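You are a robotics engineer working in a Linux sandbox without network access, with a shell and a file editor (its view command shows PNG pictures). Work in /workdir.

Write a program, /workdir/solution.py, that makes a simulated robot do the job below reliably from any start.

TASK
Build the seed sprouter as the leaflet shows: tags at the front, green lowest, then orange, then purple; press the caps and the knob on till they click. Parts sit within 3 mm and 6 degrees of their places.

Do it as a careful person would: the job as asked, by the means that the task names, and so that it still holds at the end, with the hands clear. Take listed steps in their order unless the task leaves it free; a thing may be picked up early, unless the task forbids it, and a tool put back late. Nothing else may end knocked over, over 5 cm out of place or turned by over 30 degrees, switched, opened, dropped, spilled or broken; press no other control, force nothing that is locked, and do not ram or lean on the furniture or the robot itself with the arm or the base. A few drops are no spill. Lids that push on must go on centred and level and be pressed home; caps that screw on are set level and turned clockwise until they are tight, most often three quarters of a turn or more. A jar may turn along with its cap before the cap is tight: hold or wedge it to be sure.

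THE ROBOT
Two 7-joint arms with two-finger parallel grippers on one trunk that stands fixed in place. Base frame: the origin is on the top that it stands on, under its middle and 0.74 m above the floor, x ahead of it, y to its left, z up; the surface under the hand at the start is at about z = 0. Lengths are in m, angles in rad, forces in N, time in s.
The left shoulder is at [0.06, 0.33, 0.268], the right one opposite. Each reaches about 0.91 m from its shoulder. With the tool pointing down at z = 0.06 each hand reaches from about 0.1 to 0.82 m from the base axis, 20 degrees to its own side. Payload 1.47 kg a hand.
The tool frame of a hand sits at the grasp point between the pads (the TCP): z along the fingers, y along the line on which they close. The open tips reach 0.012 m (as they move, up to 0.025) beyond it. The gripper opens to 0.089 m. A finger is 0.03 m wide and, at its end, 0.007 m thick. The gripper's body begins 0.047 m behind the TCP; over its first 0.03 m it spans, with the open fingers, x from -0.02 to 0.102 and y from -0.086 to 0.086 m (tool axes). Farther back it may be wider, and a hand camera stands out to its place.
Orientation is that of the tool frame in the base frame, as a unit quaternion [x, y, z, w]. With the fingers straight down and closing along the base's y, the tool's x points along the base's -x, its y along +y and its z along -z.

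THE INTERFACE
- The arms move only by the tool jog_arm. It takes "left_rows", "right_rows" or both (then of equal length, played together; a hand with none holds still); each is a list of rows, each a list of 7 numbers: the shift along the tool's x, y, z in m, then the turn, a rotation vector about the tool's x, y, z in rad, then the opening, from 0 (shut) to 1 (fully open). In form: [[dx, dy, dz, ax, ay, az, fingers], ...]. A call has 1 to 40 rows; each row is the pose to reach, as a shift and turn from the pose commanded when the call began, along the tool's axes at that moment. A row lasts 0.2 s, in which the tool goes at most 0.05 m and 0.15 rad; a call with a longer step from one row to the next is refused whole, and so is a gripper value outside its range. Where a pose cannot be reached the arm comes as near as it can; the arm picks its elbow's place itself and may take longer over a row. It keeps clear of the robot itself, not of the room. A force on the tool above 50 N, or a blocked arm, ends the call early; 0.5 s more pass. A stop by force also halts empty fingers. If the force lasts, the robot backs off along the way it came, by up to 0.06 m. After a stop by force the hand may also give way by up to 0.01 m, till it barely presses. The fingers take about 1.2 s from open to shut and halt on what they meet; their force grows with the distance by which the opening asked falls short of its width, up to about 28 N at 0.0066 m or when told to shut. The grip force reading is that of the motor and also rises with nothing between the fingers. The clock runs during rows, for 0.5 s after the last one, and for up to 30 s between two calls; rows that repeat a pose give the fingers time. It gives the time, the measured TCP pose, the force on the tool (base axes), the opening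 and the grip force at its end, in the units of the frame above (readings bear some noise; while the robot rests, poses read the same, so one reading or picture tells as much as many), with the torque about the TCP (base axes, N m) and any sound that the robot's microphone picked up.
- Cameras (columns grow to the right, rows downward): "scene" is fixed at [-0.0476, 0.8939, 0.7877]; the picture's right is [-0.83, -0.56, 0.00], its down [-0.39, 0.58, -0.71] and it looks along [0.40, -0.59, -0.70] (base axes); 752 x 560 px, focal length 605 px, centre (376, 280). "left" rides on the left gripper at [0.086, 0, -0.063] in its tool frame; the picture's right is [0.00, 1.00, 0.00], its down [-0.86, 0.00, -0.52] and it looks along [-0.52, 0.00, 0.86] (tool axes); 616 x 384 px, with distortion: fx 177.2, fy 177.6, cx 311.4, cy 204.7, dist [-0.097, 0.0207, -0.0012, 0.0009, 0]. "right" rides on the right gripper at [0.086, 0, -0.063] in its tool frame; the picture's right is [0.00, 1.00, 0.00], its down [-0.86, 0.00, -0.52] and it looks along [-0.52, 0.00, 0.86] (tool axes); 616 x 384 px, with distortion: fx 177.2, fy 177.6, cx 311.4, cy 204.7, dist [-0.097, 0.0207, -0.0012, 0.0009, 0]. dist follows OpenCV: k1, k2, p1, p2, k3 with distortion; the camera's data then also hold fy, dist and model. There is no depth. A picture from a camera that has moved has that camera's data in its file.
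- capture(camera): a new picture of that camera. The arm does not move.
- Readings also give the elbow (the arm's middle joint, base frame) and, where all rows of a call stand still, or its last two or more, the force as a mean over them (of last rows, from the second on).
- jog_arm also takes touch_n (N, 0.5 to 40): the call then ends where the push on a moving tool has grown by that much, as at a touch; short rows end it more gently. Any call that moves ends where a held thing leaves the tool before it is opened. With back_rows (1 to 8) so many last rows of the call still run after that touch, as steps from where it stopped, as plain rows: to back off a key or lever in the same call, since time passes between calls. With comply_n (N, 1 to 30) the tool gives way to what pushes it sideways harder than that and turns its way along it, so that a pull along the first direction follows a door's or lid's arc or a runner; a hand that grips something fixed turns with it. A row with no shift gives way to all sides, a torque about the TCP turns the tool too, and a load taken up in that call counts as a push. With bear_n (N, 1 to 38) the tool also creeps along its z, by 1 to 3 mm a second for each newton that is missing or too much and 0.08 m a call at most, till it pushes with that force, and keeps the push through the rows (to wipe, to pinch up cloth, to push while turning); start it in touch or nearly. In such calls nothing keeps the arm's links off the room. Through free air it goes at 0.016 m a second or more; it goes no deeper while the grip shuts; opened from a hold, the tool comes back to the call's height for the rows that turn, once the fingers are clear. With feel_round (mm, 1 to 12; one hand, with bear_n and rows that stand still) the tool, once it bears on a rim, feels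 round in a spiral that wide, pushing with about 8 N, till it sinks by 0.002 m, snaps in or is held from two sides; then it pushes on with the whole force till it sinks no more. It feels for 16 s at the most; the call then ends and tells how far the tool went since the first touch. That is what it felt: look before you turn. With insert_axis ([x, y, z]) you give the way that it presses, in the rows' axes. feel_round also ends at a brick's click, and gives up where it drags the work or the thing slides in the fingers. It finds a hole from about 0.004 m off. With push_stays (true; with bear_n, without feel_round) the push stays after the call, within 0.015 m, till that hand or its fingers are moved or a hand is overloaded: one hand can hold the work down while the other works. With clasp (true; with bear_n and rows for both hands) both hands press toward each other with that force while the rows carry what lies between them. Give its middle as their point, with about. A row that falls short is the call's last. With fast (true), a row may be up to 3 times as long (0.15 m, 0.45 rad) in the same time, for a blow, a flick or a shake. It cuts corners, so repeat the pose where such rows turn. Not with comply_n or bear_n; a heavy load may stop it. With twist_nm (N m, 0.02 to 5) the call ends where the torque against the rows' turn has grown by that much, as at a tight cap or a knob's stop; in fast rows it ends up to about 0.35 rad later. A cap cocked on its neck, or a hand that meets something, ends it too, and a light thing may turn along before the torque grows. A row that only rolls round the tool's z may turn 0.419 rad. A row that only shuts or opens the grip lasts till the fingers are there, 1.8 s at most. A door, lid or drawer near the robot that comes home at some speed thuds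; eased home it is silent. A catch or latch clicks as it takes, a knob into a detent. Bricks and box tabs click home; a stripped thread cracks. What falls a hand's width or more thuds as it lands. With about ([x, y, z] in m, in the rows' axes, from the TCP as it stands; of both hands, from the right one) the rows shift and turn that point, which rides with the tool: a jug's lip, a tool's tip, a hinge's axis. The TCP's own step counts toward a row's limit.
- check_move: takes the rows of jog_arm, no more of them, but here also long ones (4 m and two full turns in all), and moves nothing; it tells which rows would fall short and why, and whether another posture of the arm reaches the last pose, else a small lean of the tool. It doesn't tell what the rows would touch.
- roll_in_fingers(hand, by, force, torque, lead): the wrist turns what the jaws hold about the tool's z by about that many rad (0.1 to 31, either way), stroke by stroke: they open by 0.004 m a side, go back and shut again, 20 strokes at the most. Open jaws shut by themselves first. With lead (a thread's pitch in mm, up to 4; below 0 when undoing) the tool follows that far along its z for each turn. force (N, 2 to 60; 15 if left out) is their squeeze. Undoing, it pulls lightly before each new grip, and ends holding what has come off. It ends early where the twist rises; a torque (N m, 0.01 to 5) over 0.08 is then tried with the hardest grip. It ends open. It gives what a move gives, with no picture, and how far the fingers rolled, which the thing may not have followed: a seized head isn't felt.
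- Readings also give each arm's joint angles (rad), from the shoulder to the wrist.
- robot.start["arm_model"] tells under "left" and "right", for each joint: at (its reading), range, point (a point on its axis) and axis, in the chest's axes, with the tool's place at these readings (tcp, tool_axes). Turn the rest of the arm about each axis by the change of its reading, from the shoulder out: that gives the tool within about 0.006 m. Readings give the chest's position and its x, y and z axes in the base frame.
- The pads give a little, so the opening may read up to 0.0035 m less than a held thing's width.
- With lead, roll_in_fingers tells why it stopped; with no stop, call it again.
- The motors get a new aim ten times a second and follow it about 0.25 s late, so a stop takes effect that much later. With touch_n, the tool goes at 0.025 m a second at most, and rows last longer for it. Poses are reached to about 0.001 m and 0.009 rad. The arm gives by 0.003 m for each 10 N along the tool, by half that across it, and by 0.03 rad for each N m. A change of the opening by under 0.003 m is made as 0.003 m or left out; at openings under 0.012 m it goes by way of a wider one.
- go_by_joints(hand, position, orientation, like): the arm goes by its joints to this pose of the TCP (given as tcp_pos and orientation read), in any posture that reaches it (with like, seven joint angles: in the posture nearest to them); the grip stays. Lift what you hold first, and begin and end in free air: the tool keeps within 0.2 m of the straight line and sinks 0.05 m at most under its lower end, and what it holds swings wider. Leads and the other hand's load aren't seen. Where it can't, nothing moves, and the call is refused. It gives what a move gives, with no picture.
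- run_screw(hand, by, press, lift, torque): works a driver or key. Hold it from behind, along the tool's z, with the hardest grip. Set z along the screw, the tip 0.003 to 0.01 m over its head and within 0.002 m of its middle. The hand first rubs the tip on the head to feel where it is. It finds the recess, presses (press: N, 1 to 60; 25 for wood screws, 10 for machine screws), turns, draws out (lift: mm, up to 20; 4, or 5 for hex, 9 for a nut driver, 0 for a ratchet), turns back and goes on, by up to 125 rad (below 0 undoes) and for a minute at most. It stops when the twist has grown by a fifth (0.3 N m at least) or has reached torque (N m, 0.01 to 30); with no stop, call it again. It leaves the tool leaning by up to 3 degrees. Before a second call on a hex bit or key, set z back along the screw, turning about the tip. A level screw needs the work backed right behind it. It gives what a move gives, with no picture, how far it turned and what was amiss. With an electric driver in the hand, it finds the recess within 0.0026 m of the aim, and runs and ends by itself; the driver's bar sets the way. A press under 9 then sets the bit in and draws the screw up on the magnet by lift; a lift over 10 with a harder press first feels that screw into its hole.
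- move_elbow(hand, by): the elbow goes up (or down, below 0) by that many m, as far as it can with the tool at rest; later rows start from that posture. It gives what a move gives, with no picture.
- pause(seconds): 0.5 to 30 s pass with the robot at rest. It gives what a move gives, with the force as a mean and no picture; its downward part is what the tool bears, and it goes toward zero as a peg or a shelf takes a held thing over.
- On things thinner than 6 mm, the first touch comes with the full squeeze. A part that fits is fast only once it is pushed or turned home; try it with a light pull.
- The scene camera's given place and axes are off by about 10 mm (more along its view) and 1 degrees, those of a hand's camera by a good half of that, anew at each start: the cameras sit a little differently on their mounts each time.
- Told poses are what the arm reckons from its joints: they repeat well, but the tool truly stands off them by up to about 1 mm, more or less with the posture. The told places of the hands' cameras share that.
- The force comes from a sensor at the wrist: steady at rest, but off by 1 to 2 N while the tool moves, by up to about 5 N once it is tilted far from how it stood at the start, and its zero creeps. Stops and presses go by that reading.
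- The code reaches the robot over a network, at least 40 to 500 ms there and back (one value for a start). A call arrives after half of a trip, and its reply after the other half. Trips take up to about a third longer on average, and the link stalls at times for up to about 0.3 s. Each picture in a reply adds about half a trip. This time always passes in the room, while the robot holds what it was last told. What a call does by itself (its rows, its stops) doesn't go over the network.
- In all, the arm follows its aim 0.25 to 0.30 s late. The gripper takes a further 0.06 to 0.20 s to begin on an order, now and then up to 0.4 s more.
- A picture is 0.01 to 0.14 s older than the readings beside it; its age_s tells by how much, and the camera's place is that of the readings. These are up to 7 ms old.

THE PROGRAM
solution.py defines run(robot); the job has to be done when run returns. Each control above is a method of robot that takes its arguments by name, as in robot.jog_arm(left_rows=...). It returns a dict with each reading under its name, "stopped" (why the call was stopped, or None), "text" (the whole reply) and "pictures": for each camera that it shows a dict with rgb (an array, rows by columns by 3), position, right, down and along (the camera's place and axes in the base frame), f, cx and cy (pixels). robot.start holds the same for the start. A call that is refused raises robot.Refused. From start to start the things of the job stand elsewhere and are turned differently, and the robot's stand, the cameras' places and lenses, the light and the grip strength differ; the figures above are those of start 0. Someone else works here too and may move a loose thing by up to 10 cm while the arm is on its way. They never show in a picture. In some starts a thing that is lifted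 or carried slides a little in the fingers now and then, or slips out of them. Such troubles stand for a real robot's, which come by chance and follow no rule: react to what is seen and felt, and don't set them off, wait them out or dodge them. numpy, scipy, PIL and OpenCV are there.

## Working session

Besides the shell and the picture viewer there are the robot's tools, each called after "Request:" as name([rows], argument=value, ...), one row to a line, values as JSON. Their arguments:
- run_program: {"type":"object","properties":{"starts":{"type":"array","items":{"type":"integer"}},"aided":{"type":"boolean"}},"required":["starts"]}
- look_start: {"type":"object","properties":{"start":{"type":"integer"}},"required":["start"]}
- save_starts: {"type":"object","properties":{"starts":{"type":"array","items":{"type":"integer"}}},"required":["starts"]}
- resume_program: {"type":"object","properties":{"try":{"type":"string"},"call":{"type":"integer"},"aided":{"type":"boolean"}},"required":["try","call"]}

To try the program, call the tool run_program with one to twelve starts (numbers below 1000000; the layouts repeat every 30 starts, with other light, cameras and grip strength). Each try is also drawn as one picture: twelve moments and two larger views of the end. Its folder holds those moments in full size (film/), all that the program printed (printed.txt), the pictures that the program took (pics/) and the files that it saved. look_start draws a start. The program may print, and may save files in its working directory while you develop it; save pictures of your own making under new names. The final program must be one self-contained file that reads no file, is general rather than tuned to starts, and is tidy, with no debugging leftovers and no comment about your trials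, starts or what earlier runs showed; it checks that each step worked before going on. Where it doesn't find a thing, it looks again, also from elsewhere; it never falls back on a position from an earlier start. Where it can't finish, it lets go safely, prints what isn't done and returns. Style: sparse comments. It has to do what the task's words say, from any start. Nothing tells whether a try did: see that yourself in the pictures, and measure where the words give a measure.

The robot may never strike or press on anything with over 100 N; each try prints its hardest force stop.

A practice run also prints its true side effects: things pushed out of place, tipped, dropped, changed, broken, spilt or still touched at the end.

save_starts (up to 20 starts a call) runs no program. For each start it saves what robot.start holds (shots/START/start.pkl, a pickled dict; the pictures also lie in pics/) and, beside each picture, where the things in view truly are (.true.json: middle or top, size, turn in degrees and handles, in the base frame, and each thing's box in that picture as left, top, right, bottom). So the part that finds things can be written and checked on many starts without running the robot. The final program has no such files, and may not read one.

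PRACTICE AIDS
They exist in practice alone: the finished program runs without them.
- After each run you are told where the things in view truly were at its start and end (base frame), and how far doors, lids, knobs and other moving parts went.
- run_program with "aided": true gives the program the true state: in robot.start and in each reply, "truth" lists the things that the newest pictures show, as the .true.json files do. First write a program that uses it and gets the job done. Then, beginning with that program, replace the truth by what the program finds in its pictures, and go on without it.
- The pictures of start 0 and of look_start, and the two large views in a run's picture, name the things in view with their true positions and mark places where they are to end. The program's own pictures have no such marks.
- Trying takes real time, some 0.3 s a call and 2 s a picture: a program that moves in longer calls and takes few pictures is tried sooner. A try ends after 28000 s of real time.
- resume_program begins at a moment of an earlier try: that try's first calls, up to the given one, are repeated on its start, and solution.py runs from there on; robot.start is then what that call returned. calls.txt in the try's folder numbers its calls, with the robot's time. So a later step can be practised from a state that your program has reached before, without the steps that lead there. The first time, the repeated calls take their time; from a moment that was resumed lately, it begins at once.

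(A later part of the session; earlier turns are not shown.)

```bash
cd /workdir && cat src/50_finding.py src/60_planning.py
```

```text
CAMERA = np.array([0.086, 0, -0.063])
TABLE = (0.52, 0.0), (0.6, 0.95)
OVERVIEWS = [(0.4, 0.48, -65), (0.55, 0.3, 0), (0.24, 0.06, 30), (0.58, 0.06, -160)]
SCAN = [(x, y * way) for x, way in ((0.2, 1), (0.47, -1), (0.75, 1)) for y in (-0.6, -0.2, 0.2, 0.6)]
KIT = [LEAFLET, BASIN, LID] + [SIEVE] * 3 + [TRAY] * 3 + [RACK, KNOB] + [CAP] * 3


def lying(kind):
    return shift(-kind.height / 2, 0, kind.halves[0, 0]) @ turn(EY * PI / 2)


def unpacked(kind):
    """A thing as it comes, with all that stands in it."""
    group = [Thing(kind, lying(kind) if kind is CAP else np.eye(4))]
    if kind is RACK:
        group += [Thing(DIVIDER, shift(0, y * MM, 6 * MM)) for y in SLOTS]
        group += [Thing(tag, shift(-0.087, y * MM, 6 * MM)) for tag, y in zip(TAGS, SLOTS)]
    for thing in group:
        thing.base = group[0]
    return group


def all_turns(T):
    """Downward tool orientations all round, those like T first."""
    return [tool_down(0, 0, 0, yaw_of(T) + k * PI / 4) for k in (0, 1, -1, 2, -2, 3, -3, 4)]


def table_outline(chart):
    wood = cv2.erode(np.uint8(chart.layer("wood", 0.0) > 0.8), np.ones((3, 3)))
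    labels = cv2.connectedComponents(wood)[1]
    top = labels == 1 + np.bincount(labels.ravel())[1:].argmax()
    return cv2.convexHull(np.float32(chart.grid[top][:, :2]))


class Finder(Room):
    """Keeps the room's things where the hand cameras see them."""

    def shoot(self, arm, reply=None):
        picture = (reply or self.robot.capture(camera=arm.side))["pictures"][arm.side]
        other = self.other(arm)
        return Shot(picture, arm, np.vstack([arm.forward(arm.q)[1], arm.column,
                                             other.balls(other.q), other.column]))

    @property
    def basin(self):
        return next(t for t in self.things if t.kind is BASIN)

    def group(self, thing):
        return [t for t in self.things if t.base is thing.base]

    def rest(self, group):
        return [t for t in self.things if t not in group] + [POLE]

    def face(self, thing, shots, scene, trust=0.0):
        """Turn a square part's front to where it is seen; returns how plain that was."""
        colour, on, beside, facing = thing.kind.front
        poses = [thing.pose @ turn(EZ * k * PI / 2) for k in range(4)]
        boxes = Boxes(scene + [thing] * (thing.kind is BASIN))
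        seen = [coverage(shots, boxes, colour, apply(T, on), T[:3, :3] @ facing)
                * (1 - coverage(shots, boxes, colour, apply(T, beside), T[:3, :3] @ facing)) for T in poses]
        seen[0] += trust
        thing.pose = poses[np.argmax(seen)]
        return max(seen) - sorted(seen)[-2]

    def rate(self, group, shots, scene, radii=(6, 3, 2)):
        """Fit a group that stands on the table; 0 unless its edges and colours are there."""
        support = adjust([group], shots, scene, radii)[0]
        paint = [coverage(shots, Boxes(scene), *entry) for entry in paint_of(group)]
        need = 0.3 if group[0].kind is CAP and min(paint) > 0.55 else 0.55
        return support * np.mean(paint) * (support > need and sorted(paint)[-2] > 0.42)

    def search(self, group, chart, moves, scene):
        """Put a group on the best of these places, if it is seen at any."""
        trials = []
        for T in moves:
            if Boxes(scene).distance(apply(T, [group[0].middle]) * [1, 1, 0])[0] < 3 * MM:
                continue
            for yaw in (0, 30 * DEG, -30 * DEG)[:3 if group[0].kind in (TRAY, CAP) else 1]:
                about = shift(*group[0].middle)
                trial = [Thing(t.kind, T @ about @ turn(EZ * yaw) @ inv(about) @ t.pose) for t in group]
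                if trial[0].kind.front and len(trial) == 1:
                    adjust([trial], chart.shots, scene, (8, 4))
                    self.face(trial[0], chart.shots, scene)
                trials.append((self.rate(trial, chart.shots, scene), trial))
                if trials[-1][0]:
                    break
        quality, trial = max(trials, key=lambda entry: entry[0], default=(0, []))
        for thing, found in zip(group, trial if quality else []):
            thing.pose = found.pose
        return quality

    def viewpoint(self, arm, point, turns, heights, angles=(9, 20, 32, 45)):
        """The first free tool pose whose camera sees point from that high and that far aside."""
        boxes = self.obstacles()
        for height, angle, T in product(heights, angles, turns):
            sight = CAMERA + height * np.array([-np.tan(angle * DEG), 0, 1])
            T = shift(*(point - apply(T, sight))) @ T
            found = arm.posture(T)
            if (found and found[1] < 2.5 and self.clearance(arm, found[0], boxes, load=arm.load) > 0.02
                    and not boxes.hide(apply(T, CAMERA), point[None] + 0.03 * EZ, 0)[0]):
                return T
        return None

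    def overlook(self, x, y):
        """A picture of that part of the table from high above, if an arm gets there."""
        point = np.array([x, y, 0.02])
        for arm in sorted(self.arms, key=lambda arm: norm(arm.shoulder - point)):
            T = self.viewpoint(arm, point, all_turns(arm.pose), [0.37], (15, 28, 40, 50))
            if T is not None:
                with suppress(Blocked):
                    self.travel(arm, T)
                    return self.shoot(arm)
        return None

    def scan(self, hints, ignored=()):
        """Charts of the table, at the hinted places first and then all over."""
        for place in [*hints, *SCAN]:
            shot = self.overlook(*place)
            if shot:
                yield Chart([shot], Boxes(self.rest(ignored)), place, (0.33, 0.33), 4 * MM)

    def find_again(self, thing, poses):
        """Search the table for a thing's group, which lies somewhere as in one of these poses."""
        group, shown = self.group(thing), self.shown_by(thing)
        choices = [[Thing(t.kind, T @ inv(thing.pose) @ t.pose) for t in shown] for T in poses]
        for chart in self.scan([thing.middle[:2]], group):
            quality = [self.search(g, chart, chart.peaks(g, 6), self.rest(group)) for g in choices]
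            self.note("again", quality)
            if max(quality):
                move_group(group, choices[np.argmax(quality)][0].pose @ inv(shown[0].pose))
                return
        raise Lost("the %s is nowhere to be seen" % thing.kind.name)

    def enter(self, group, chart, moves):
        found = self.search(group, chart, moves, self.rest(group))
        if found:
            self.things += group
        return found

    def overview(self):
        shots = [self.shoot(arm, self.robot.start) for arm in self.arms]
        for arm in self.arms:
            arm.move(raised(arm.aim, max(0.34 - arm.aim[2, 3], 0)))
        for arm in self.arms:
            views = [tool_down(x, y * arm.outward, 0.33, side * DEG * arm.outward) for x, y, side in OVERVIEWS]
            for T in sorted(views, key=lambda T: -arm.posture(T)[0][6] * np.sign(arm.q[6])):
                self.travel(arm, T)
                shots.append(self.shoot(arm))
        return shots

    def take_stock(self, shots):
        """Enter what the overview shows; returns the groups it misses and places to try."""
        chart = Chart(shots, Boxes([POLE]), *TABLE, 5 * MM)
        plain = [Thing(kind, T) for kind in (BASIN, LID, SIEVE)
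                 for T in chart.peaks(unpacked(kind), KIT.count(kind))]
        adjust([[t] for t in plain], shots, plain + [POLE], (8, 6, 4, 3, 2, 2), arms=self.arms)
        missing, hints = [], []
        for kind in dict.fromkeys(KIT):
            if kind in (LEAFLET, BASIN, RACK):
                chart = Chart(shots, self.obstacles(), *TABLE, (8 if kind is LEAFLET else 4) * MM)
            moves = chart.peaks(unpacked(kind), 2 * KIT.count(kind) + 2)
            groups = [unpacked(kind) for _ in range(KIT.count(kind))]
            groups = [g for g in groups if not self.enter(g, chart, moves)]
            places = [T[:2, 3] for T in moves if self.obstacles().distance(T[None, :3, 3])[0] > 0.01]
            missing, hints = missing + groups, hints + places[:2 * len(groups)]
        return missing, hints

    def study_basin(self, shots):
        """Look at the basin from all sides, for its label and the cameras' exact mounts."""
        basin, close = self.basin, []
        for arm in self.arms:
            views = [self.viewpoint(arm, basin.middle, [basin.pose @ tool_down(0, 0, 0, k * PI / 2)],
                                    (0.19, 0.24, 0.3), (33, 24)) for k in range(4)]
            views = [T for T in views if T is not None]
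            for T in sorted(views, key=lambda T: -arm.posture(T)[0][6] * np.sign(arm.q[6])):
                with suppress(Blocked):
                    self.travel(arm, T)
                    close.append(self.shoot(arm))
        plain = [[t] for t in self.things if t.kind in (BASIN, LID, SIEVE)]
        adjust(plain, shots + close, self.rest([]), (6, 3, 2, 2), arms=self.arms)
        self.face(basin, shots + close, self.rest([basin]))

    def survey(self):
        shots = self.overview()
        missing, hints = self.take_stock(shots)
        for chart in self.scan(hints) if missing else ():
            missing = [g for g in missing if not self.enter(g, chart, chart.peaks(g, 6))]
            if not missing:
                break
        if missing:
            raise Trouble("not found: " + ", ".join(g[0].kind.name for g in missing))
        self.study_basin(shots)
        self.table = table_outline(Chart(shots, self.obstacles(), *TABLE, 0.01))

    def shown_by(self, thing):
        """The members by which a thing's group is recognised."""
        group = self.group(thing)
        return [t for t in group if t.kind in (BASIN, TRAY, LID)][::-1] or group

    def refine(self, thing, shot):
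        """Correct a thing's group by a close picture; False if it is not seen where expected."""
        group, shown = self.group(thing), self.shown_by(thing)
        trial = [Thing(t.kind, t.pose) for t in shown]
        support = adjust([trial], [shot], self.rest(group), (5, 3, 2, 2))[0]
        self.note("refine", thing.kind.name, support, untwist(inv(shown[0].pose) @ trial[0].pose)[[0, 1, 5]] / MM)
        if support < 0.5 or norm(trial[0].middle - shown[0].middle) > 5 * MM:
            return False
        move_group(group, trial[0].pose @ inv(shown[0].pose))
        return True

    def locate(self, arm, thing, turns, angles=(9, 20, 32, 45), near=None):
        """Measure a thing from close above, searching for it if it is no longer there."""
        group, shown = self.group(thing), self.shown_by(thing)
        thing = thing if thing.base.kind is RACK else shown[0]
        arm.opening = arm.opening if arm.held else FULL_OPENING
        near = near or (0.2 if thing.kind.radius > 0.03 else 0.15)
        heights = near, near + 0.02, near + 0.05, near + 0.12
        for yaw in (0, 0, PI, PI / 2):
            T = self.viewpoint(arm, thing.middle, [turn(EZ * yaw) @ T for T in turns], heights, angles)
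            if T is None:
                T = self.viewpoint(arm, thing.middle, all_turns(turns[0]), heights)
            if T is None:
                raise Blocked("no view of the " + thing.kind.name)
            self.travel(arm, T)
            shot = self.shoot(arm)
            trial = [Thing(t.kind, t.pose) for t in shown]
            seen = self.rate(trial, [shot], self.rest(group), (7, 4, 2, 2))
            if seen:
                move_group(group, trial[0].pose @ inv(shown[0].pose))
                return shot
            self.find_again(thing, [thing.pose])
        raise Trouble("the %s cannot be made out" % thing.kind.name)


def both_ways(*spots):
    return [(x, y, yaw + half) for x, y, yaw in spots for half in (0, 180)]


Grip = namedtuple("Grip", "width slack depth spots")
Plan = namedtuple("Plan", "cost arm hold width goal")
NO_PLAN = Plan(np.inf, None, None, None, None)
ALL_ROUND = [(0, 0, yaw) for yaw in range(0, 360, 30)]
GRIPS = {TRAY: Grip(3, 19, 22, both_ways((0, 56.5, 0), (56.5, 0, 90), (-56.5, 0, 90))),
         SIEVE: Grip(3, 19, 18, both_ways((0, 0, 90), (0, -24, 90), (0, 24, 90))),
         DIVIDER: Grip(3, 13, 13.5, [(20, 0, 0), (-20, 0, 180)]),
         LID: Grip(10, 18, 13, ALL_ROUND),
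         KNOB: Grip(24, 14, 17, ALL_ROUND),
         CAP: Grip(14.6, 11, 14, ALL_ROUND),
         **{tag: Grip(3, 13, 14, both_ways((0, 0, 0))) for tag in TAGS}}
TILTS = np.radians([0, 20, -20, 35, -35])
RELEASE = 7 * MM
DEAD_END = 12


def upright(pose):
    return pose[2, 2] > 0.9


def pinch(frame, tilt):
    """Tool pose with the fingertips at a frame's origin; a tilted finger uses its lower corner."""
    return frame @ DOWN @ turn(EY * tilt) @ shift(6.6 * MM * np.sign(tilt), 0, -TIP)


def reversed_pose(kind, pose):
    return pose @ shift(z=kind.height) @ turn(EX * PI)


def grasps(kind, pose):
    """Tool poses that take a part, each with the width between the fingers and a price."""
    grip = GRIPS[kind]
    if upright(pose):
        for tilt, (x, y, yaw) in product(TILTS, grip.spots):
            z = kind.height - (grip.depth - 7.3 * abs(np.sin(tilt))) * MM
            price = 4 * abs(tilt) + 0.5 * (kind is SIEVE and y != 0)
            yield pinch(pose @ flat(x * MM, y * MM, z, yaw * DEG), tilt), grip.width * MM, price
        return
    # This slanted grasp serves a round part both lying and standing.
    slanted = pinch(flat(0, 0, 15 * MM, 0) @ turn(-EY * PI / 2) @ turn(EZ * PI), 58 * DEG)
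    if upright(reversed_pose(kind, pose)):
        for T in alike(kind, reversed_pose(kind, pose)):
            yield T @ slanted, grip.width * MM, 0
        return
    yield pose @ slanted, grip.width * MM, 0
    mouth = np.arctan2(-pose[1, 2], -pose[0, 2])
    x, y, z = apply(pose, EZ * kind.height / 2)
    for tilt, quarter in product(TILTS, range(4)):
        frame = flat(x, y, z - (4.8 - 6 * abs(np.sin(tilt))) * MM, mouth + quarter * PI / 2)
        yield pinch(frame, tilt), (grip.width * MM, kind.height)[quarter % 2], 2 * abs(tilt) + quarter % 2


def alike(kind, pose):
    folds = min(kind.folds, 12)
    return [pose @ turn(EZ * 2 * PI * k / folds) for k in range(folds)]


class Planner(Finder):
    """Chooses the arm, the grasp and, where one grasp will not do, a place to set a part down."""

    def effort(self, arm, T, opening, boxes):
        """The price of working at a tool pose and of rising from it."""
        if T[2, 2] > -0.45:
            return np.inf
        cost = 0
        for rise in (0, 0.03, 0.07):
            found = arm.posture(raised(T, rise))
            if not found or self.clearance(arm, found[0], boxes, raised(T, rise), opening) < 0.3 * MM:
                return np.inf
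            cost = max(cost, found[1])
        hand = arm.hand(T, opening)
        crowding = sum(max(0.1 - ball_gap(hand, a.column), 0) for a in self.arms)
        return cost + 8 * crowding + 1.5 * max(-T[1, 3] * arm.outward, 0)

    def takes(self, thing, pose, extra=(), enough=np.inf):
        """Ways to take the thing at pose, cheapest first."""
        boxes = self.obstacles(thing)
        apart = self.obstacles(*self.group(thing), extra=extra)
        found = []
        for (T, width, price), arm in product(grasps(thing.kind, pose), self.arms):
            opening = width + GRIPS[thing.kind].slack * MM
            hand = arm.hand(T, opening)
            room = (apart.distance(hand[:, :3]) - hand[:, 3]).min()
            if room > 4 * MM and len(found) < enough:
                cost = price + 50 * max(0.02 - room, 0) + self.effort(arm, T, opening, boxes)
                cost += sum(0.3 + (gap(T, tried)[1] < 0.4) for a, tried in thing.failed if a is arm)
                if cost < np.inf:
                    found.append(Plan(cost, arm, inv(T) @ pose, width, None))
        return sorted(found, key=lambda plan: plan.cost)

    def direct(self, thing, takes, goals):
        boxes, best = self.obstacles(thing), NO_PLAN
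        for take, goal in product(takes, goals):
            if take.cost < best.cost - 0.1:
                cost = take.cost + self.effort(take.arm, goal @ inv(take.hold), take.width + RELEASE, boxes)
                if cost < best.cost:
                    best = take._replace(cost=cost, goal=goal)
        return best

    def free_spots(self, thing):
        """Empty places on the table, those that are roomy and handy for both arms first."""
        spots = dots(range(200, 701, 25), range(-600, 601, 25), [0])
        edge = np.array([cv2.pointPolygonTest(self.table, (x, y), True) for x, y, _ in spots])
        reach = np.array([norm((spots - arm.shoulder)[:, :2], axis=1) for arm in self.arms])
        room = np.min([self.obstacles(thing).distance(spots), edge - 0.06, reach.min(0) - 0.2], 0)
        room -= thing.kind.radius
        merit = np.minimum(room, 0.08) - 0.1 * reach.max(0) - 0.2 * np.maximum(reach.min(0) - 0.5, 0)
        chosen = []
        for k in np.argsort(-merit):
            if room[k] > 0.015 and all(norm(spots[k] - spot) > 0.07 for spot in chosen):
                chosen.append(spots[k])
        return chosen[:16]

    def detour(self, thing, takes, attitude, goals):
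        """A plan to set the thing down in that attitude, where it can be taken on to goals.

        Without goals, it is to be stood up on the same spot afterwards.
        """
        best, grown = NO_PLAN, [Thing(SPROUTER, self.basin.pose)]
        for rank, spot in enumerate(self.free_spots(thing)):
            poses = [flat(*spot, k * PI / 6) @ attitude for k in range(12)]
            for pose in poses[:1] if thing.kind in ROUND and upright(attitude) else poses:
                first = self.direct(thing, takes[:8], alike(thing.kind, pose))
                if first.cost < best.cost:
                    second = self.direct(thing, self.takes(thing, pose, grown, 12),
                                         goals or alike(thing.kind, shift(*spot)))
                    cost = first.cost + min(second.cost, DEAD_END)
                    best = first._replace(cost=cost) if cost < best.cost else best
            if takes and best.cost < takes[0].cost + 0.8 + 0.2 * rank:
                break
        return best

    def plan(self, thing, seat, aside=False):
        """The next transfer of a thing toward its seat, and whether it ends there."""
        takes, goals = self.takes(thing, thing.pose), alike(thing.kind, seat)
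        if upright(thing.pose):
            plan = NO_PLAN if aside else self.direct(thing, takes, goals)
            if plan.cost < np.inf:
                return plan, True
            plan = self.detour(thing, takes, np.eye(4), goals)
        else:
            plan = self.detour(thing, [t for t in takes if t.hold[2, 2] < -0.8], np.eye(4), goals)
            if plan.cost > 3:
                turned = self.detour(thing, takes, lying(thing.kind), None)
                plan = turned if turned.cost < plan.cost - 1.5 else plan
        if plan.cost == np.inf:
            raise Blocked("no way to take the " + thing.kind.name)
        return plan, False
```

```bash
cd /workdir && cat src/70_task.py
```

```text
FIRST_FLOOR = 0.039
STOREY = 0.035
IN_HAND = np.array([4 * MM, 0.5 * MM, 4 * MM, 0.005, 0.02, 0.005])
SINKING = np.array([0.3 * MM, 0.3 * MM, 8 * MM, 0.002, 0.002, 0.002])
LOOSE = np.array([5 * MM, 5 * MM, 5 * MM, 0.05, 0.05, 0.05])
# How far above its seat, in mm, a part may stop and still have entered it.
ENTERED = {TRAY: 2.5, SIEVE: 2.5, CAP: 10, DIVIDER: 6, LID: 2.5, KNOB: 8, **dict.fromkeys(TAGS, 5)}


def steps():
    """Each part and its seat in the basin's frame, in the leaflet's order."""
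    for level, tag in enumerate(TAGS):
        floor = FIRST_FLOOR + level * STOREY
        yield TRAY, shift(z=floor)
        yield SIEVE, shift(z=floor + 0.004)
        yield CAP, shift(0.026, 0.026, floor + 0.005)
        yield tag, shift(0, -0.0782, floor + 0.012)
        yield DIVIDER, shift(z=floor + 0.010)
    yield LID, shift(z=floor + STOREY)
    yield KNOB, shift(z=floor + STOREY + 0.011)


class Builder(Planner):
    def find_mouth(self, thing, shot):
        """Turn a round part end for end if the end that faces the camera belies its pose."""
        kind = thing.kind
        z = min((0, kind.height), key=lambda z: norm(apply(thing.pose, z * EZ) - shot.eye))
        centre, rim = (sample(shot.image, shot.project(apply(thing.pose, circles([r], z / MM))[None]))
                       [0, :, 0] for r in (1.5, 0.75 * kind.halves[0, 0] / MM))
        self.note("mouth", centre.mean() / np.median(rim), z == 0, norm(thing.middle - shot.eye))
        if (centre.mean() < 0.75 * np.median(rim)) != (z == 0):
            thing.pose = reversed_pose(kind, thing.pose)
        thing.checked = True

    def look_into(self, thing):
        """Look at one end of a lying round part from low down."""
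        arm = min(self.arms, key=lambda arm: abs(norm(arm.shoulder - thing.middle) - 0.48)
                  + 0.3 * sum(a is arm for a, _ in thing.failed))
        axis = np.arctan2(thing.pose[1, 2], thing.pose[0, 2])
        turns = [tool_down(0, 0, 0, axis + end) @ turn(-EY * tilt * DEG)
                 for tilt in (25, 12, 0) for end in (0, PI)]
        self.find_mouth(thing, self.locate(arm, thing, turns, (38, 48, 28), 0.112))

    def inspect(self, arm, thing, tool):
        level = tool_down(0, 0, 0, yaw_of(tool))
        if thing.kind.folds == 2 and thing.base is thing:
            shot = self.locate(arm, thing, [level @ turn(EZ * a) for a in (-PI / 2, PI / 2)], (25, 38))
        else:
            shot = self.locate(arm, thing, [level, tool] if upright(thing.pose) else [level])
        if thing.kind.front:
            self.face(thing, [shot], self.rest([thing]), trust=0.25)
        if thing.kind in ROUND and abs(thing.pose[2, 2]) > 0.9:
            self.find_mouth(thing, shot)

    def check_hold(self, arm, shot):
        """Correct the hold if the picture shows that the part has slid in the fingers."""
        kind, first = arm.held.kind, arm.pose @ arm.first_hold
        large = kind in (TRAY, SIEVE, LID)
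        frame = arm.pose @ shift(z=0.018)
        trials = [Thing(kind, raised(first, -z * MM)) for z in (0, 5, 10, 15)]
        support = np.array([adjust([[t]], [shot], [], (5, 3, 2), *(IN_HAND, frame) if large else [SINKING])[0]
                            for t in trials])
        sunk = np.array([first[2, 3] - t.pose[2, 3] for t in trials])
        best = np.argmax(support - 10 * abs(sunk))
        slide = untwist(inv(frame) @ trials[best].pose @ inv(first) @ frame)
        self.note("hold", support[best], slide[[0, 2, 4]] / MM)
        if support[best] > 0.55:
            slide *= np.array([1, 0, 1, 0, 1, 0]) * (large or sunk[best] > 2.5 * MM)
            arm.held.pose = frame @ twist(slide) @ inv(frame) @ first
            arm.hold = inv(arm.pose) @ arm.held.pose

    def take(self, thing, plan):
        arm, hold, tool = plan.arm, plan.hold, thing.pose @ inv(plan.hold)
        arm.opening = plan.width + GRIPS[thing.kind].slack * MM
        self.travel(arm, raised(tool, 0.045), [tool])
        if not self.refine(thing, self.shoot(arm)):
            raise Trouble("the %s is not where it was" % thing.kind.name)
        tool = thing.pose @ inv(hold)
        arm.move(raised(tool, 0.03))
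        if arm.feel(tool, 6, 4 * MM)["stopped"] and gap(arm.pose, tool)[0] > 3 * MM:
            raise Trouble("the fingers met something above the " + thing.kind.name)
        arm.grip(0)
        if abs(arm.width - plan.width) > 1.5 * MM:
            raise Trouble("the fingers missed the " + thing.kind.name)
        error = untwist(inv(arm.pose) @ tool)
        arm.hold = arm.first_hold = twist(error * [1, 0, 1, 0, 1, 0]) @ hold
        arm.held = thing.base = thing
        arm.move(raised(tool, 0.008), step=0.003)
        arm.move(raised(tool, 0.06), step=0.015)

    def let_go(self, arm):
        arm.held = None
        arm.grip(min(arm.width + RELEASE, FULL_OPENING))
        arm.move(raised(arm.aim, 0.02), raised(arm.aim, 0.07), step=0.015)

    def set_down(self, arm, goal):
        thing, tool = arm.held, goal @ inv(arm.hold)
        self.travel(arm, raised(tool, 0.045), [tool])
        arm.move(raised(tool, 0.025))
        arm.feel(raised(tool, -8 * MM), 5 if thing.kind is DIVIDER else 2, 1.5 * MM)
        self.note("down", (arm.pose - tool)[2, 3] / MM)
        thing.pose = min(alike(thing.kind, goal), key=lambda T: round(T[2, 0], 2))
        self.let_go(arm)

    def line_up(self, arm, seat):
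        """Hover over the seat until a picture confirms the hold and the sprouter's place."""
        basin = self.basin
        rise = max(t.pose[2, 3] + t.kind.height for t in self.group(basin)) + 0.02 - seat[2, 3]
        for _ in range(4):
            before = basin.pose @ seat @ inv(arm.hold)
            self.travel(arm, raised(before, rise), [before])
            shot = self.shoot(arm)
            self.check_hold(arm, shot)
            if not self.refine(basin, shot):
                self.locate(arm, basin, [before])
                continue
            tool = basin.pose @ seat @ inv(arm.hold)
            if np.dot(gap(before, tool), (1, 0.1)) < 5 * MM:
                arm.move(raised(tool, rise - 6 * MM))
                return tool
        raise Trouble("the %s cannot be lined up" % arm.held.kind.name)

    def lower(self, arm, tool):
        """Let the part down; while it stands on a rim, try the likeliest spot not yet tried."""
        kind = arm.held.kind
        spots = np.stack(np.meshgrid(*[np.linspace(-4, 4, 41)] * 2), -1)
        along, across = (spots @ tool[:2, :2]).transpose(2, 0, 1)
        odds = (1 + (along / 2.4) ** 2 + (across / 1.8) ** 2) ** -2.5
        T = tool
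        for _ in range(16):
            reply = arm.feel(raised(T, -8 * MM), 8 if kind in ROUND else 3.5, 1.5 * MM)
            *tried, short = (arm.pose - tool)[:3, 3] / MM
            self.note("short", short, np.array(tried), (T - tool)[:2, 3] / MM)
            if short < ENTERED[kind]:
                return reply
            for spot in (tried, (T - tool)[:2, 3] / MM):
                odds *= 1 - 0.8 * np.exp(-(norm(spots - spot, axis=2) / 0.75) ** 4)
            T = shift(*spots.reshape(-1, 2)[cv2.blur(odds, (5, 5)).argmax()] * MM) @ tool
            arm.move(raised(arm.aim, 3 * MM), raised(T, (short + 3) * MM))
        raise Trouble("the %s does not go in" % kind.name)

    def push_home(self, arm, thing):
        """Press on a part with the shut fingers; True if it clicks or stands at its right height."""
        top = raised(thing.pose @ inv(arm.first_hold), GRIPS[thing.kind].depth * MM)
        arm.grip(0)
        arm.move(raised(top, 0.015))
        reply = arm.feel(raised(top, -0.015), 4, 1.5 * MM)
        self.note("TAP", (arm.pose - top)[2, 3] / MM)
        if thing.kind in ROUND:
            home = heard_click(reply) or arm.press(40, 4 * MM)
        else:
            home = arm.pose[2, 3] - top[2, 3] < 2.5 * MM
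        arm.move(raised(arm.aim, 0.06), step=0.015)
        return home

    def confirm(self, arm, thing):
        shot = self.shoot(arm)
        seat = inv(self.basin.pose) @ thing.pose
        self.refine(self.basin, shot)
        trial = Thing(thing.kind, self.basin.pose @ seat)
        support = adjust([[trial]], [shot], self.rest([thing]), (5, 3, 2, 2), LOOSE)[0]
        self.note("confirm", support, untwist(inv(self.basin.pose @ seat) @ trial.pose) / MM,
                  coverage([shot], Boxes(self.rest([thing])), *paint_of([trial])[0]))
        thing.pose = self.basin.pose @ seat

    def insert(self, arm, seat):
        thing, tool = arm.held, self.line_up(arm, seat)
        reply = self.lower(arm, tool)
        if thing.kind in ROUND:
            home = heard_click(reply) or arm.press(36, 3 * MM)
        else:
            home = abs((arm.pose @ arm.first_hold)[2, 3] - seat[2, 3]) < 2 * MM
        thing.pose = self.basin.pose @ seat
        self.let_go(arm)
        if not (home or self.push_home(arm, thing)):
            raise Lost("the %s did not go home" % thing.kind.name)
        self.confirm(arm, thing)
        thing.base = self.basin
        self.things.sort(key=lambda t: t is thing)

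    def transfer(self, thing, seat, aside):
        """Carry a thing one stage on its way; True once it is in its seat."""
        if not upright(thing.pose) and not thing.checked:
            self.look_into(thing)
        plan, last = self.plan(thing, self.basin.pose @ seat, aside)
        self.note("plan", thing.kind.name, plan.arm.side, plan.cost, last, plan.goal[:3, 3])
        before, tool = thing.pose, thing.pose @ inv(plan.hold)
        thing.failed.append((plan.arm, tool))
        self.inspect(plan.arm, thing, tool)
        distance, angle = gap(before, thing.pose)
        self.note("seen", distance / MM, angle)
        if distance < 6 * MM and angle < 0.15:
            self.take(thing, plan)
            if last:
                self.insert(plan.arm, inv(self.basin.pose) @ plan.goal)
            else:
                self.set_down(plan.arm, plan.goal)
            thing.failed = []
        del thing.failed[-1:]
        return thing.base is self.basin

    def unload(self, arm, seat):
        """Set the held part down on a free spot."""
        thing, takes = arm.held, [Plan(0, arm, arm.hold, arm.width, None)]
        if upright(thing.pose):
            plan = self.detour(thing, takes, np.eye(4), alike(thing.kind, self.basin.pose @ seat))
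        else:
            plan = self.detour(thing, takes, lying(thing.kind), None)
        if plan.goal is None:
            raise Blocked("no place to set the %s down" % thing.kind.name)
        self.set_down(arm, plan.goal)

    def find_fallen(self, thing):
        for arm in self.arms:
            arm.held = None
        self.note("FELL", thing.pose[:3, 3] / MM, norm((thing.middle - self.basin.middle)[:2]))
        poses = [np.eye(4)] + [lying(thing.kind)] * (thing.kind in ROUND)
        thing.pose, thing.checked = flat(*thing.middle[:2], 0, 0), False
        self.find_again(thing, poses)

    def attempt(self, thing, seat, aside=False):
        """Try a transfer; after a mishap, get the hands clear and find what fell."""
        try:
            try:
                return self.transfer(thing, seat, aside)
            except (Lost, Dropped):
                raise
            except Trouble as trouble:
                self.note("TROUBLE", trouble)
                for arm in self.arms:
                    if arm.held:
                        arm.move(raised(arm.aim, 0.04), step=0.01)
                        self.unload(arm, seat)
                    elif self.clearance(arm, arm.q, self.obstacles()) < 0.01:
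                        self.let_go(arm)
        except Dropped:
            self.find_fallen(thing)
        return False

    def lay_out(self):
        """Stand the caps up, and get them and the knob out of the growing sprouter's way."""
        grown, seats = [Thing(SPROUTER, self.basin.pose)], dict(steps())
        for thing in [t for t in self.things if t.kind in ROUND]:
            for _ in range(8):
                if upright(thing.pose) and any(t.cost < 1.3 for t in self.takes(thing, thing.pose, grown, 12)):
                    break
                self.attempt(thing, seats[thing.kind], aside=True)

    def fetch(self, kind, seat):
        loose = [t for t in self.things if t.kind is kind and t.base is not self.basin]
        thing = min(loose, key=lambda t: norm(t.middle - self.basin.middle) - upright(t.pose))
        if not any(self.attempt(thing, seat) for _ in range(12)):
            raise Trouble("the %s could not be brought to its seat" % kind.name)

    def build(self):
        self.survey()
        self.lay_out()
        for kind, seat in steps():
            self.fetch(kind, seat)


def run(robot):
    Builder(robot).build()
```

```bash
cd /workdir; for f in build.sh dev_log.py dev_resume.py resume.txt sm.py lg.sh ed.py fake.py; do echo "=== $f"; cat $f; done
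```

```text
=== build.sh
#!/bin/bash
cd /workdir; cat src/*.py "$@" > solution.py; python3 -m py_compile solution.py
=== dev_log.py


import pickle,time,traceback
np.set_printoptions(precision=2,suppress=True,linewidth=170)
LOG=open('log.txt','w',buffering=1);STATE={'n':0,'clock':0,'truth':None,'shots':[]}
def note(*a): print('#%d t%.0f'%(STATE['n'],STATE['clock']),*[round(float(x),3) if isinstance(x,(float,np.floating)) else x for x in a],file=LOG)
Builder.note=Arm.note=staticmethod(note)
class Spy:
    def __init__(s,r): s.r=r;s.start=r.start;s.Refused=r.Refused
    def __getattr__(s,name):
        def f(**k):
            try: r=getattr(s.r,name)(**k)
            except s.Refused as e: note('REFUSED',name,e);raise
            STATE['n']+=1;STATE['clock']=r.get('clock',STATE['clock'])
            if r.get('truth') and name=='capture': STATE['truth']=r['truth']
            if name!='capture':
                sd=k.get('hand') or ('left' if 'left_rows' in k else 'right')
                o={a:b for a,b in k.items() if 'rows' not in a and name=='jog_arm'}
                ex=[l for l in r['text'].split('\n') if l and not l.startswith(('left_','right_','chest','clock','left joints','right joints'))];ex=[l.replace('the force on the tool changed by as much as was asked','TOUCH').split('; the commanded')[0] for l in ex]
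                if o or r['stopped'] or ex or name!='jog_arm':
                    note('   ',name,sd,o,'pos',np.array(r[sd+'_tcp_pos'])*1000,'F',r[sd+'_wrist_force'],'w',r[sd+'_gripper_width'],' / '.join(ex)[:330])
            return r
        return f
_shoot=Builder.shoot
def shoot(self,arm,reply=None):
    reply=reply or self.robot.capture(camera=arm.side)
    sh=_shoot(self,arm,reply)
    pic=dict(reply['pictures'][arm.side]);pic['rgb']=None
    STATE['shots'].append(dict(n=STATE['n'],side=arm.side,pic=pic,arms=[(b.q,b.pose,b.width) for b in self.arms],mounts=[b.mount for b in self.arms],
        things=[(t.kind.name,t.pose,t.base.kind.name) for t in self.things],held=self.things.index(arm.held) if arm.held in self.things else None,truth=reply.get('truth'),table=getattr(self,'table',None)))
    return sh
Builder.shoot=shoot
def traced(name,show):
    f=getattr(Builder,name)
    def g(self,*a,**k):
        t=time.process_time();r=f(self,*a,**k);s=show(self,r,*a)
        if s is not None: note(name,*s,'(%.1fs)'%(time.process_time()-t))
        return r
    setattr(Builder,name,g)
traced('rate',lambda s,r,g,sh,*a:(g[0].kind.name,r,g[0].middle*1000) if a[1:] else None)
traced('take_stock',lambda s,r,*a:([g[0].kind.name for g in r[0]],[b.mount*1000 for b in s.arms]))
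traced('study_basin',lambda s,r,*a:([b.mount*1000 for b in s.arms],))
traced('face',lambda s,r,t,sh,*a:(t.kind.name,r) if t.kind is BASIN and t in s.things or len(sh)==1 and r<.5 else None)
traced('overlook',lambda s,r,*a:a)
traced('plan',lambda s,r,*a:())
_run=run
def run(robot):
    try: _run(Spy(robot))
    except Exception: note(traceback.format_exc());print('CRASH')
    note('end');pickle.dump(STATE['shots'],open('shots.pkl','wb'))
=== dev_resume.py

import glob
RES=eval(open('/workdir/resume.txt').read())
def restore(robot):
    d=glob.glob('/workdir/runs/'+RES['run']+'*')[0];S=pickle.load(open(d+'/shots.pkl','rb'))
    s=[x for x in S if x['n']>=RES['shot']][0]
    st=pickle.load(open('/workdir/shots/%d/start.pkl'%(int(d.split('start')[-1])%30),'rb'))
    st.update({k:v for k,v in robot.start.items()});robot.start=st
    STATE['n']=RES['call']
    W=Builder(robot);K={k.name:k for k in KIT+TAGS+[DIVIDER]}
    for a,m in zip(W.arms,s['mounts']): a.mount=m
    W.things=[Thing(K[n],p) for n,p,b in s['things']]
    for t,(n,p,b) in zip(W.things,s['things']):
        if b!=n: t.base=next(x for x in W.things if x.kind.name==b)
    arm=W.arms[s['side']=='right'];W.table=s['table']
    if s['held'] is not None: arm.held=W.things[s['held']];arm.hold=inv(s['arms'][s['side']=='right'][1])@arm.held.pose;arm.opening=0
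    return W,arm
def _run(robot):
    W,arm=restore(robot)
    todo=list(steps())[len(W.group(W.basin))-1:][:RES.get('steps',99)]
    if 'code' in RES: exec(open(RES['code']).read(),{**globals(),**locals()});return
    if arm.held:
        kind,seat=todo.pop(0)
        goal=min(alike(kind,W.basin.pose@seat),key=lambda T:gap(T,arm.held.pose)[1])
        W.insert(arm,inv(W.basin.pose)@goal)
    for kind,seat in todo: W.fetch(kind,seat)
=== resume.txt
dict(run='013',call=162,shot=163)
=== sm.py
import sys,glob,re
for d in sorted(sum([glob.glob('/workdir/runs/%s*'%r) for r in sys.argv[1:]],[])):
    out=[];cur=None
    def flush():
        if cur: out.append(cur['name']+(':%d'%cur['n'] if cur['n']>1 else '')+('(%.1f)'%cur['s'] if abs(cur['s'])>1.5 else '')+''.join(cur['x']))
    for l in open(d+'/log.txt'):
        w=l.split()
        if len(w)<3 or l[0]!='#':
            if l.startswith(('<run','Val','Ind','Typ','Att','cv2','Nam','Key','numpy')): out.append('!!'+l.strip()[-70:])
            continue
        if w[2]=='plan' and len(w)>4:
            flush();cur=dict(name=w[3][:3]+('' if 'True' in l else '*')+('L' if 'left' in l else 'R'),n=0,s=0,x=[],f=0)
        elif w[2]=='face' and w[3]=='basin': out.append('label'+w[4])
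        elif w[2]=='overlook': (cur['x'] if cur else out).append('^')
        elif w[2] in('end','Traceback'): flush();cur=None;out.append(w[1])
        elif not cur: continue
        elif w[2]=='short': cur['n']+=1;cur['s']=float(w[3])
        elif w[2]=='press': cur['f']=float(re.findall(r'-?\d+\.?\d*',l.split('press')[1])[2])
        elif w[2]=='seen' and (float(w[3])>6 or float(w[4])>.15): cur['x'].append('[moved %s %.0f %.2f]'%(w[0],float(w[3]),float(w[4])))
        elif w[2].isupper(): cur['x'].append('[%s %s]'%(w[0],' '.join(w[2:]).replace('TROUBLE the ','')))
        elif w[2]=='hold':
            v=[float(x) for x in re.findall(r'-?\d+\.?\d*',l.split('hold')[1])]
            if v[0]<.5 or max(abs(v[1]),abs(v[2]))>3.3 or abs(v[3])>(100 if cur['name'][:3] in('cap','kno') else 35): cur['x'].append('{%s %.2f %.0f %.0f %.0f}'%(w[0],*v[:4]))
        elif 'heard' in l:
            h=l.split('heard: ')[1].split('/')[0].strip();cur['x'].append('<%s>'%(h if h!='snap' else '%.0fN'%float(l.split('F [')[1].split(']')[0].split(',')[2])))
    print(d.split('/')[-1],*out)
=== lg.sh
#!/bin/bash
grep -v "go_by\|plan (\|touch_n': 6.*[0-9] $" /workdir/runs/$1*start$2/log.txt | sed "s/jog_arm //;s/(0.[0-9]s)//;s/stopped in row//;s/(right hand)//;s/(left hand)//;s/  */ /g;s/'touch_n': /T/" | cut -c1-330
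=== ed.py
def sub(p,*pairs):
    p='/workdir/'+p;s=open(p).read()
    for a,b in zip(pairs[::2],pairs[1::2]):
        if isinstance(a,tuple):
            i=s.index(a[0]);j=s.index(a[1],i) if a[1] else len(s);s=s[:i]+b+s[j:]
        else:
            assert s.count(a)==1,(p,a,s.count(a));s=s.replace(a,b)
    open(p,'w').write(s)
=== fake.py
from util import *
import pickle,time,sys
exec(''.join(open(f).read() for f in sorted(glob.glob('/workdir/src/*.py'))))
np.set_printoptions(precision=4,suppress=True,linewidth=170)
class Fake:
    class Refused(Exception): pass
    def __init__(s,n): s.start=pickle.load(open(f'/workdir/shots/{n%30}/start.pkl','rb'))
def truth(s):
    T={}
    for f in glob.glob(f'/workdir/shots/{s%30}/pics/*.true.json'):
        for t in json.load(open(f))['things']:
            t['pose']=flat(*t['centre'],t['yaw']*DEG)
            if 'tray' in t['name']: t['pose']=t['pose']@shift(y=.0125)
            T[(t['name'],tuple(t['centre']))]=t
    return list(T.values())
def mkshots(W,S):
    out=[]
    for side,pic,st in S:
        for a,(q,p,w) in zip(W.arms,st): a.q,a.pose,a.width=q,p,w;a.aim=p;a.opening=w
        a=W.arms[side=='right'];o=W.other(a)
        out.append(Shot(pic,a,np.vstack([a.forward(a.q)[1],o.balls(o.q),a.column,o.column])))
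    return out
def draw(shot,things,z=1,r=2):
    im=cv2.resize((shot.image*(.6+.4*shot.free[...,None])).astype(np.uint8),None,fx=z,fy=z,interpolation=cv2.INTER_CUBIC)
    for t in things:
        e=shot.edges(t,Boxes([x for x in things if x.base is t.base and len(x.kind.bodies+x.kind.marks)>1]),Boxes([o for o in things if o is not t]),r)
        if e:
            for u,o in zip(shot.project(e[0]),e[2]): cv2.circle(im,tuple(int(round((b+.5)*z-.5)) for b in u),0 if z<2 else 1,(0,0,255) if abs(o)<1 else (255,0,255),-1)
    return im
KINDS={k.name:k for k in KIT+TAGS+[DIVIDER]}
def runlog(d):
    d=glob.glob('/workdir/runs/'+d+'*')[0] if 'start' not in d else '/workdir/runs/'+d
    S=pickle.load(open(d+'/shots.pkl','rb'))
    fs=sorted(glob.glob(d+'/pics/*_[lr]*.png'),key=lambda f:(int(f.split('/')[-1].split('_')[0]),f))
    for s,f in zip(S,fs): s['d']=d;s['f']=f
    return S
def state(s,mounts=None):
    W=Builder(Fake(int(s['d'].split('start')[-1])));W.note=print
    for a,m in zip(W.arms,mounts or s['mounts']): a.mount=m
    pic=dict(s['pic']);pic['rgb']=cv2.imread(s['f'])[:,:,::-1].copy()
    W.things=[Thing(KINDS[n],p) for n,p,b in s['things']]
    for t,(n,p,b) in zip(W.things,s['things']):
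        if b!=n: t.base=next(x for x in W.things if x.kind.name==b)
    sh=mkshots(W,[(s['side'],pic,s['arms'])])[0]
    if s['held'] is not None: sh.arm.held=W.things[s['held']];sh.arm.hold=inv(sh.arm.pose)@sh.arm.held.pose
    W.table=s.get('table') if s.get('table') is not None else np.float32([[0,-.6],[.75,-.6],[.75,.7],[0,.7]])[:,None]
    return W,sh
def at(S,n): return [s for s in S if s['n']<=n][-1]
def crop(sh,p,r=24,z=4,txt='',im=None,g=1):
    u=sh.project(p);im=sh.image if im is None else im
    c=cv2.getRectSubPix(np.uint8(255*(np.clip(im,0,255)/255)**g),(2*r,2*r),(float(u[0]),float(u[1])));c=cv2.resize(c,None,fx=z,fy=z,interpolation=cv2.INTER_CUBIC)
    cv2.putText(c,txt,(2,12),0,.42,(0,0,255),1);return c
def sheet(ims,n,f='v/a.png'):
    ims=ims+[ims[0]*0]*(-len(ims)%n)
    cv2.imwrite('/workdir/'+f,np.vstack([np.hstack(ims[i:i+n]) for i in range(0,len(ims),n)])[:,:,::-1])
def events(run,word):
    import re
    return [(int(l.split()[0][1:]),l) for l in open('/workdir/runs/%s/log.txt'%run) if l[0]=='#' and re.search(word,l)]
```

```bash
cd /workdir && cat thold.py kin.py mklay.py tmouth.py; ls runs; ls runs/017_start7 | head -20; python3 sm.py 017
```

```text
from fake import *
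np.set_printoptions(precision=1)
NM={'green tag':'mung','orange tag':'lentil','purple tag':'radish','sieve':'seed sieve','lid':'sprouter lid'}
def true_of(s,t,r=.04):
    c=[x for x in s['truth'] or [] if NM.get(t.kind.name,t.kind.name) in x['name']]
    c=sorted([x for x in c if norm(x['centre']-mid(t))<r],key=lambda x:norm(x['centre']-mid(t)))
    return c[0] if c else None
def mid(t): return apply(t.pose,(t.kind.corners.min(0)+t.kind.corners.max(0))/2)
def first_holds(runs):
  for r in runs:
    prev=None
    for s in runlog(r):
        if s['held'] is not None and prev is None: yield r,s
        prev=s['held']
def allruns(*p): return sorted(d.split('/')[-1] for q in p for d in glob.glob('/workdir/runs/%s*'%q))
if __name__=='__main__':
  N=0;U=0
  for r,s in first_holds(allruns(*sys.argv[1:])):
    n,p,b=s['things'][s['held']];t=Thing(KINDS[n],p);x=true_of(s,t,.025);N+=1;U+=x is None
    if x:
        d=s['arms'][s['side']=='right'][1][:3,:3].T@(x['centre']-mid(t))*1e3
        if norm(d)>2.6 or x['tilt']>2: print(r,s['n'],n,d,x['tilt'])
  print(N,U)
from fake import *
import traceback
import os;FLIP=float(os.environ.get('FLIP',0))
L=pickle.load(open('layouts.pkl','rb'))
def jog(self,poses,**o):
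    T=poses[-1];f=self.posture(T)
    if f is None: raise Blocked('unreachable row %s'%T[:3,3])
    self.q=f[0];self.pose=self.aim=T;self.width=self.opening or W.lastwidth;W.rows+=len(poses)+3
    if self.held: self.held.pose=T@self.hold
    return {'stopped':None,'text':'heard: snap'}
Arm.jog=jog
class K(Builder):
    rows=0
    def note(s,*a):
        if a[0]=='TROUBLE': s.out.append('[%s]'%a[1])
        if a[0]=='plan': s.out.append('%s%s:%s%.1f%s'%(a[1][:3],'' if a[4] else '*',a[2][0],a[3],'(%.0fs)'%(time.time()-s.t) if time.time()-s.t>4 else ''))
    def plan(s,*a): s.t=time.time();p=Builder.plan(s,*a);s.lastwidth=p[0].width;return p
    def shoot(s,*a): return None
    def rate(s,*a): return 1
    def face(s,*a,**k): return 1
    def check_hold(s,*a): pass
    def confirm(s,*a): pass
    def refine(s,*a): return True
    def push_home(s,*a): return True
    def press(s,*a): return True
    def find_mouth(s,c,sh):
        if (not c.checked and not upright(c.pose) and rng.random()<.5) or (upright(c.pose) and rng.random()<FLIP): c.pose=reversed_pose(c.kind,c.pose)
        c.checked=True
    def survey(s): pass
    def drive(s,arm,way,goal):
        o=s.other(arm);g=min(ball_gap(arm.balls(q),o.balls(o.q)) for q in way)
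        if g<.02:
            q=min(way,key=lambda q:ball_gap(arm.balls(q),o.balls(o.q)));A,B=arm.balls(q),o.balls(o.q);D=norm(A[:,None,:3]-B[None,:,:3],axis=2)-A[:,None,3]-B[None,:,3]
            s.out.append('[ARMS %.3f %s %s %s]'%(g,np.array(np.unravel_index(D.argmin(),D.shape)),arm.forward(q)[0][:3,3].round(2),o.pose[:3,3].round(2)))
        s.rows+=len(way);arm.jog([goal])
for s in [int(a) for a in sys.argv[1:]] or sorted(L):
    rng=np.random.default_rng(s);W=K(Fake(s));W.out=[];th,W.table=L[s%30]
    W.things=[Thing(KINDS[n],p) for n,p,b in th]
    for t,(n,p,b) in zip(W.things,th):
        if b!=n: t.base=next(x for x in W.things if x.kind.name==b)
    try:
        for a in W.arms: a.jog([tool_down(.44,.33*a.outward,.34,0)])
        W.build()
    except Trouble as e:
        W.out.append('FAIL %s @%s'%(e,[f.name for f in traceback.extract_tb(e.__traceback__)][2:]))
        tb=e.__traceback__
        while tb.tb_next: tb=tb.tb_next
        V=tb.tb_frame.f_locals
    print(s,'%.0fs'%(W.rows*.2),*W.out,flush=True)
from fake import *
import os
L=pickle.load(open('layouts.pkl','rb')) if os.path.exists('layouts.pkl') else {}
for s in (0,29,15,19,4,9):
    if s in L: continue
    W=Finder(Fake(s));shots=mkshots(W,pickle.load(open(glob.glob(f'runs/00[89]_start{s}/survey.pkl')[0],'rb')))
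    W.take_stock(shots);L[s]=([(t.kind.name,t.pose,t.base.kind.name) for t in W.things],table_outline(Chart(shots,W.obstacles(),*TABLE,.01)))
for d in sorted(glob.glob('runs/*/shots.pkl')):
    s=int(d.split('start')[1].split('/')[0])%30
    S=[x for x in pickle.load(open(d,'rb')) if x.get('table') is not None]
    if S and s not in L: L[s]=(S[0]['things'],S[0]['table'])
pickle.dump(L,open('layouts.pkl','wb'));print(sorted(L))
from fake import *
import re
def cases(runs):
  for r in runs:
    S=runlog(r);R=dict(events(r,'rate cap'))
    for n,l in events(r,'mouth'):
        s=at(S,n);W,sh=state(s);p=np.array([float(x) for x in R[n].split('[')[1].split(']')[0].split()])*MM
        c=min([t for t in W.things if t.kind is CAP],key=lambda t:norm(t.middle-p));adjust([[c]],[sh],W.rest([c]),(7,4,2,2))
        yield r,n,s,W,sh,c
if __name__=='__main__':
    sheet([crop(sh,c.middle,18,3,'%s#%d'%(r[9:],n),g=.7) for r,n,s,W,sh,c in cases(['016_start2','016_start3','016_start5','016_start6'])],12)
002_start1
004_start1
005_start1
006_start1
007_start1
008_start0
009_start15
009_start19
009_start29
009_start4
009_start9
010_start1
011_start1
012_start1
013_start1
014_start1
015_start1
016_start2
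016_start3
016_start5
016_start6
017_start10
017_start11
017_start12
017_start13
017_start14
017_start16
017_start7
017_start8
calls.txt
film
film.png
log.txt
pics
printed.txt
shots.pkl
solution.py
017_start10 label0.923 cap*R cap*R cap*L cap*L cap*R[#120 right arm did not arrive (None)] t310 !!<run_path>.Blocked: the right arm did not arrive (None) !!<run_path>.Blocked: the right arm did not arrive (None) t310
017_start11 label0.988 cap*R cap*R^^^ cap*R cap*R cap*L cap*R traL[#156 tray is not where it was] traL^[moved #162 64 0.00] traL:3(1.9){#173 0.42 -1 0 -1}[#184 TAP -0.8] sieL capL:3<23N> greL divL traL sieL capR:3<17N> oraL divR traL{#379 0.36 -1 1 9} sieL capR:3<22N> purL divR lidL(2.0)[#490 TAP -0.9] knoR[#503 TROUBLE no clear way for the right arm] knoL<12N> t1153
017_start12 label0.726 cap*R cap*R cap*R[#81 cap is not where it was] cap*L[#86 cap is not where it was] cap*R cap*R cap*R cap*R traL{#164 0.45 0 -0 1} sieR capR[#190 cap is not where it was] capL^[moved #202 55 0.01] capL<19N> greR divR traL:16(9.6){#272 0.53 -0 9 -0}[#305 tray does not go in] traR:3{#323 0.49 -1 0 1} sieL[#342 FELL [ 142.54 -112.02 59.7 ] 0.249]^ sieL capR<16N> oraR divR:3(2.4)[#425 TAP -0.3] traL:2 sieL capL:2<16N> purR:2 divR:3{#523 0.88 -0 -4 0} lidL knoR(1.6){#561 0.44 -0 0 -0}[#581 TAP 1.6]<23N> t1396
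017_start13 label0.938 cap*R cap*R cap*L cap*R<thud>[#100 FELL [ 330.49 -231.93 84.96] 0.393]^ cap*L cap*R traL:2 sieL{#164 0.74 -1 7 5}{#166 0.74 -1 7 4}[#173 TAP -0.799] capR:8<14N> greR divR traL sieL capR[moved #285 24 3.14] cap*R cap*R capL<26N> oraR:2{#358 0.72 0 10 -0} divR traL sieL[#412 FELL [ 252.44 -103.51 59.9 ] 0.324]^ sieR capR[moved #435 24 3.14] cap*R cap*R capL:2<16N> purR divR lidL knoR<20N> t1364
017_start14 label0.844 kno*R cap*R cap*R^ cap*L cap*L cap*L traL:3 sieL capL:3<19N> greR divR[#237 FELL [ 434.26 -239.17 64.12] 0.399]^^^^^^^^^^^^^ t644 !!<run_path>.Dropped: the divider left the fingers !!<run_path>.Lost: the divider is nowhere to be seen t644
017_start16 label0.939 cap*R cap*R cap*R cap*R^ cap*R cap*R traL:2 sieL capL[#209 TAP 0.001]<21N> greR divR traL:2 sieL capL<23N> oraR(-8.4){#328 0.63 0 10 -0}{#330 0.62 0 3 0}{#332 0.81 0 16 0}{#334 0.36 0 2 0}[#341 TAP -0.398] divR traL sieL capR<18N> purR divR:3 lidL knoR:3<14N> t1099
017_start7 label0.928 ^ cap*L cap*L cap*R cap*L cap*R traL:3 sieL capL:6<25N> greR divR(4.2)[#239 TAP -0.901] traR[#252 FELL [241.33 312.91 60.76] 0.23]^ traL sieR capL:2<17N> oraR divR:2 traL{#366 0.66 -0 4 -16}{#368 0.70 0 4 -15}[#375 TAP -0.7] sieL<thud>[#387 FELL [368.52 26.02 229.7 ] 0.137]^ sieR capR:3[#444 TAP -0.299]<32N> purR(4.2){#474 0.87 0 5 0}{#476 0.86 0 5 0}[#483 TAP 8.3] t1108 !!<run_path>.Lost: the purple tag did not go home t1108
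017_start8 label0.844 cap*R cap*R cap*R cap*L traL:3 sieL capL:3<22N> greR{#192 0.33 -0 -1 0} divR:16(17.7)[#242 divider does not go in] divL:2 traL{#280 0.48 -1 0 2} sieR capL<13N> oraR:2 divR traL sieL capR<25N> purR divR lidL knoL(1.6)<15N> t1196
```

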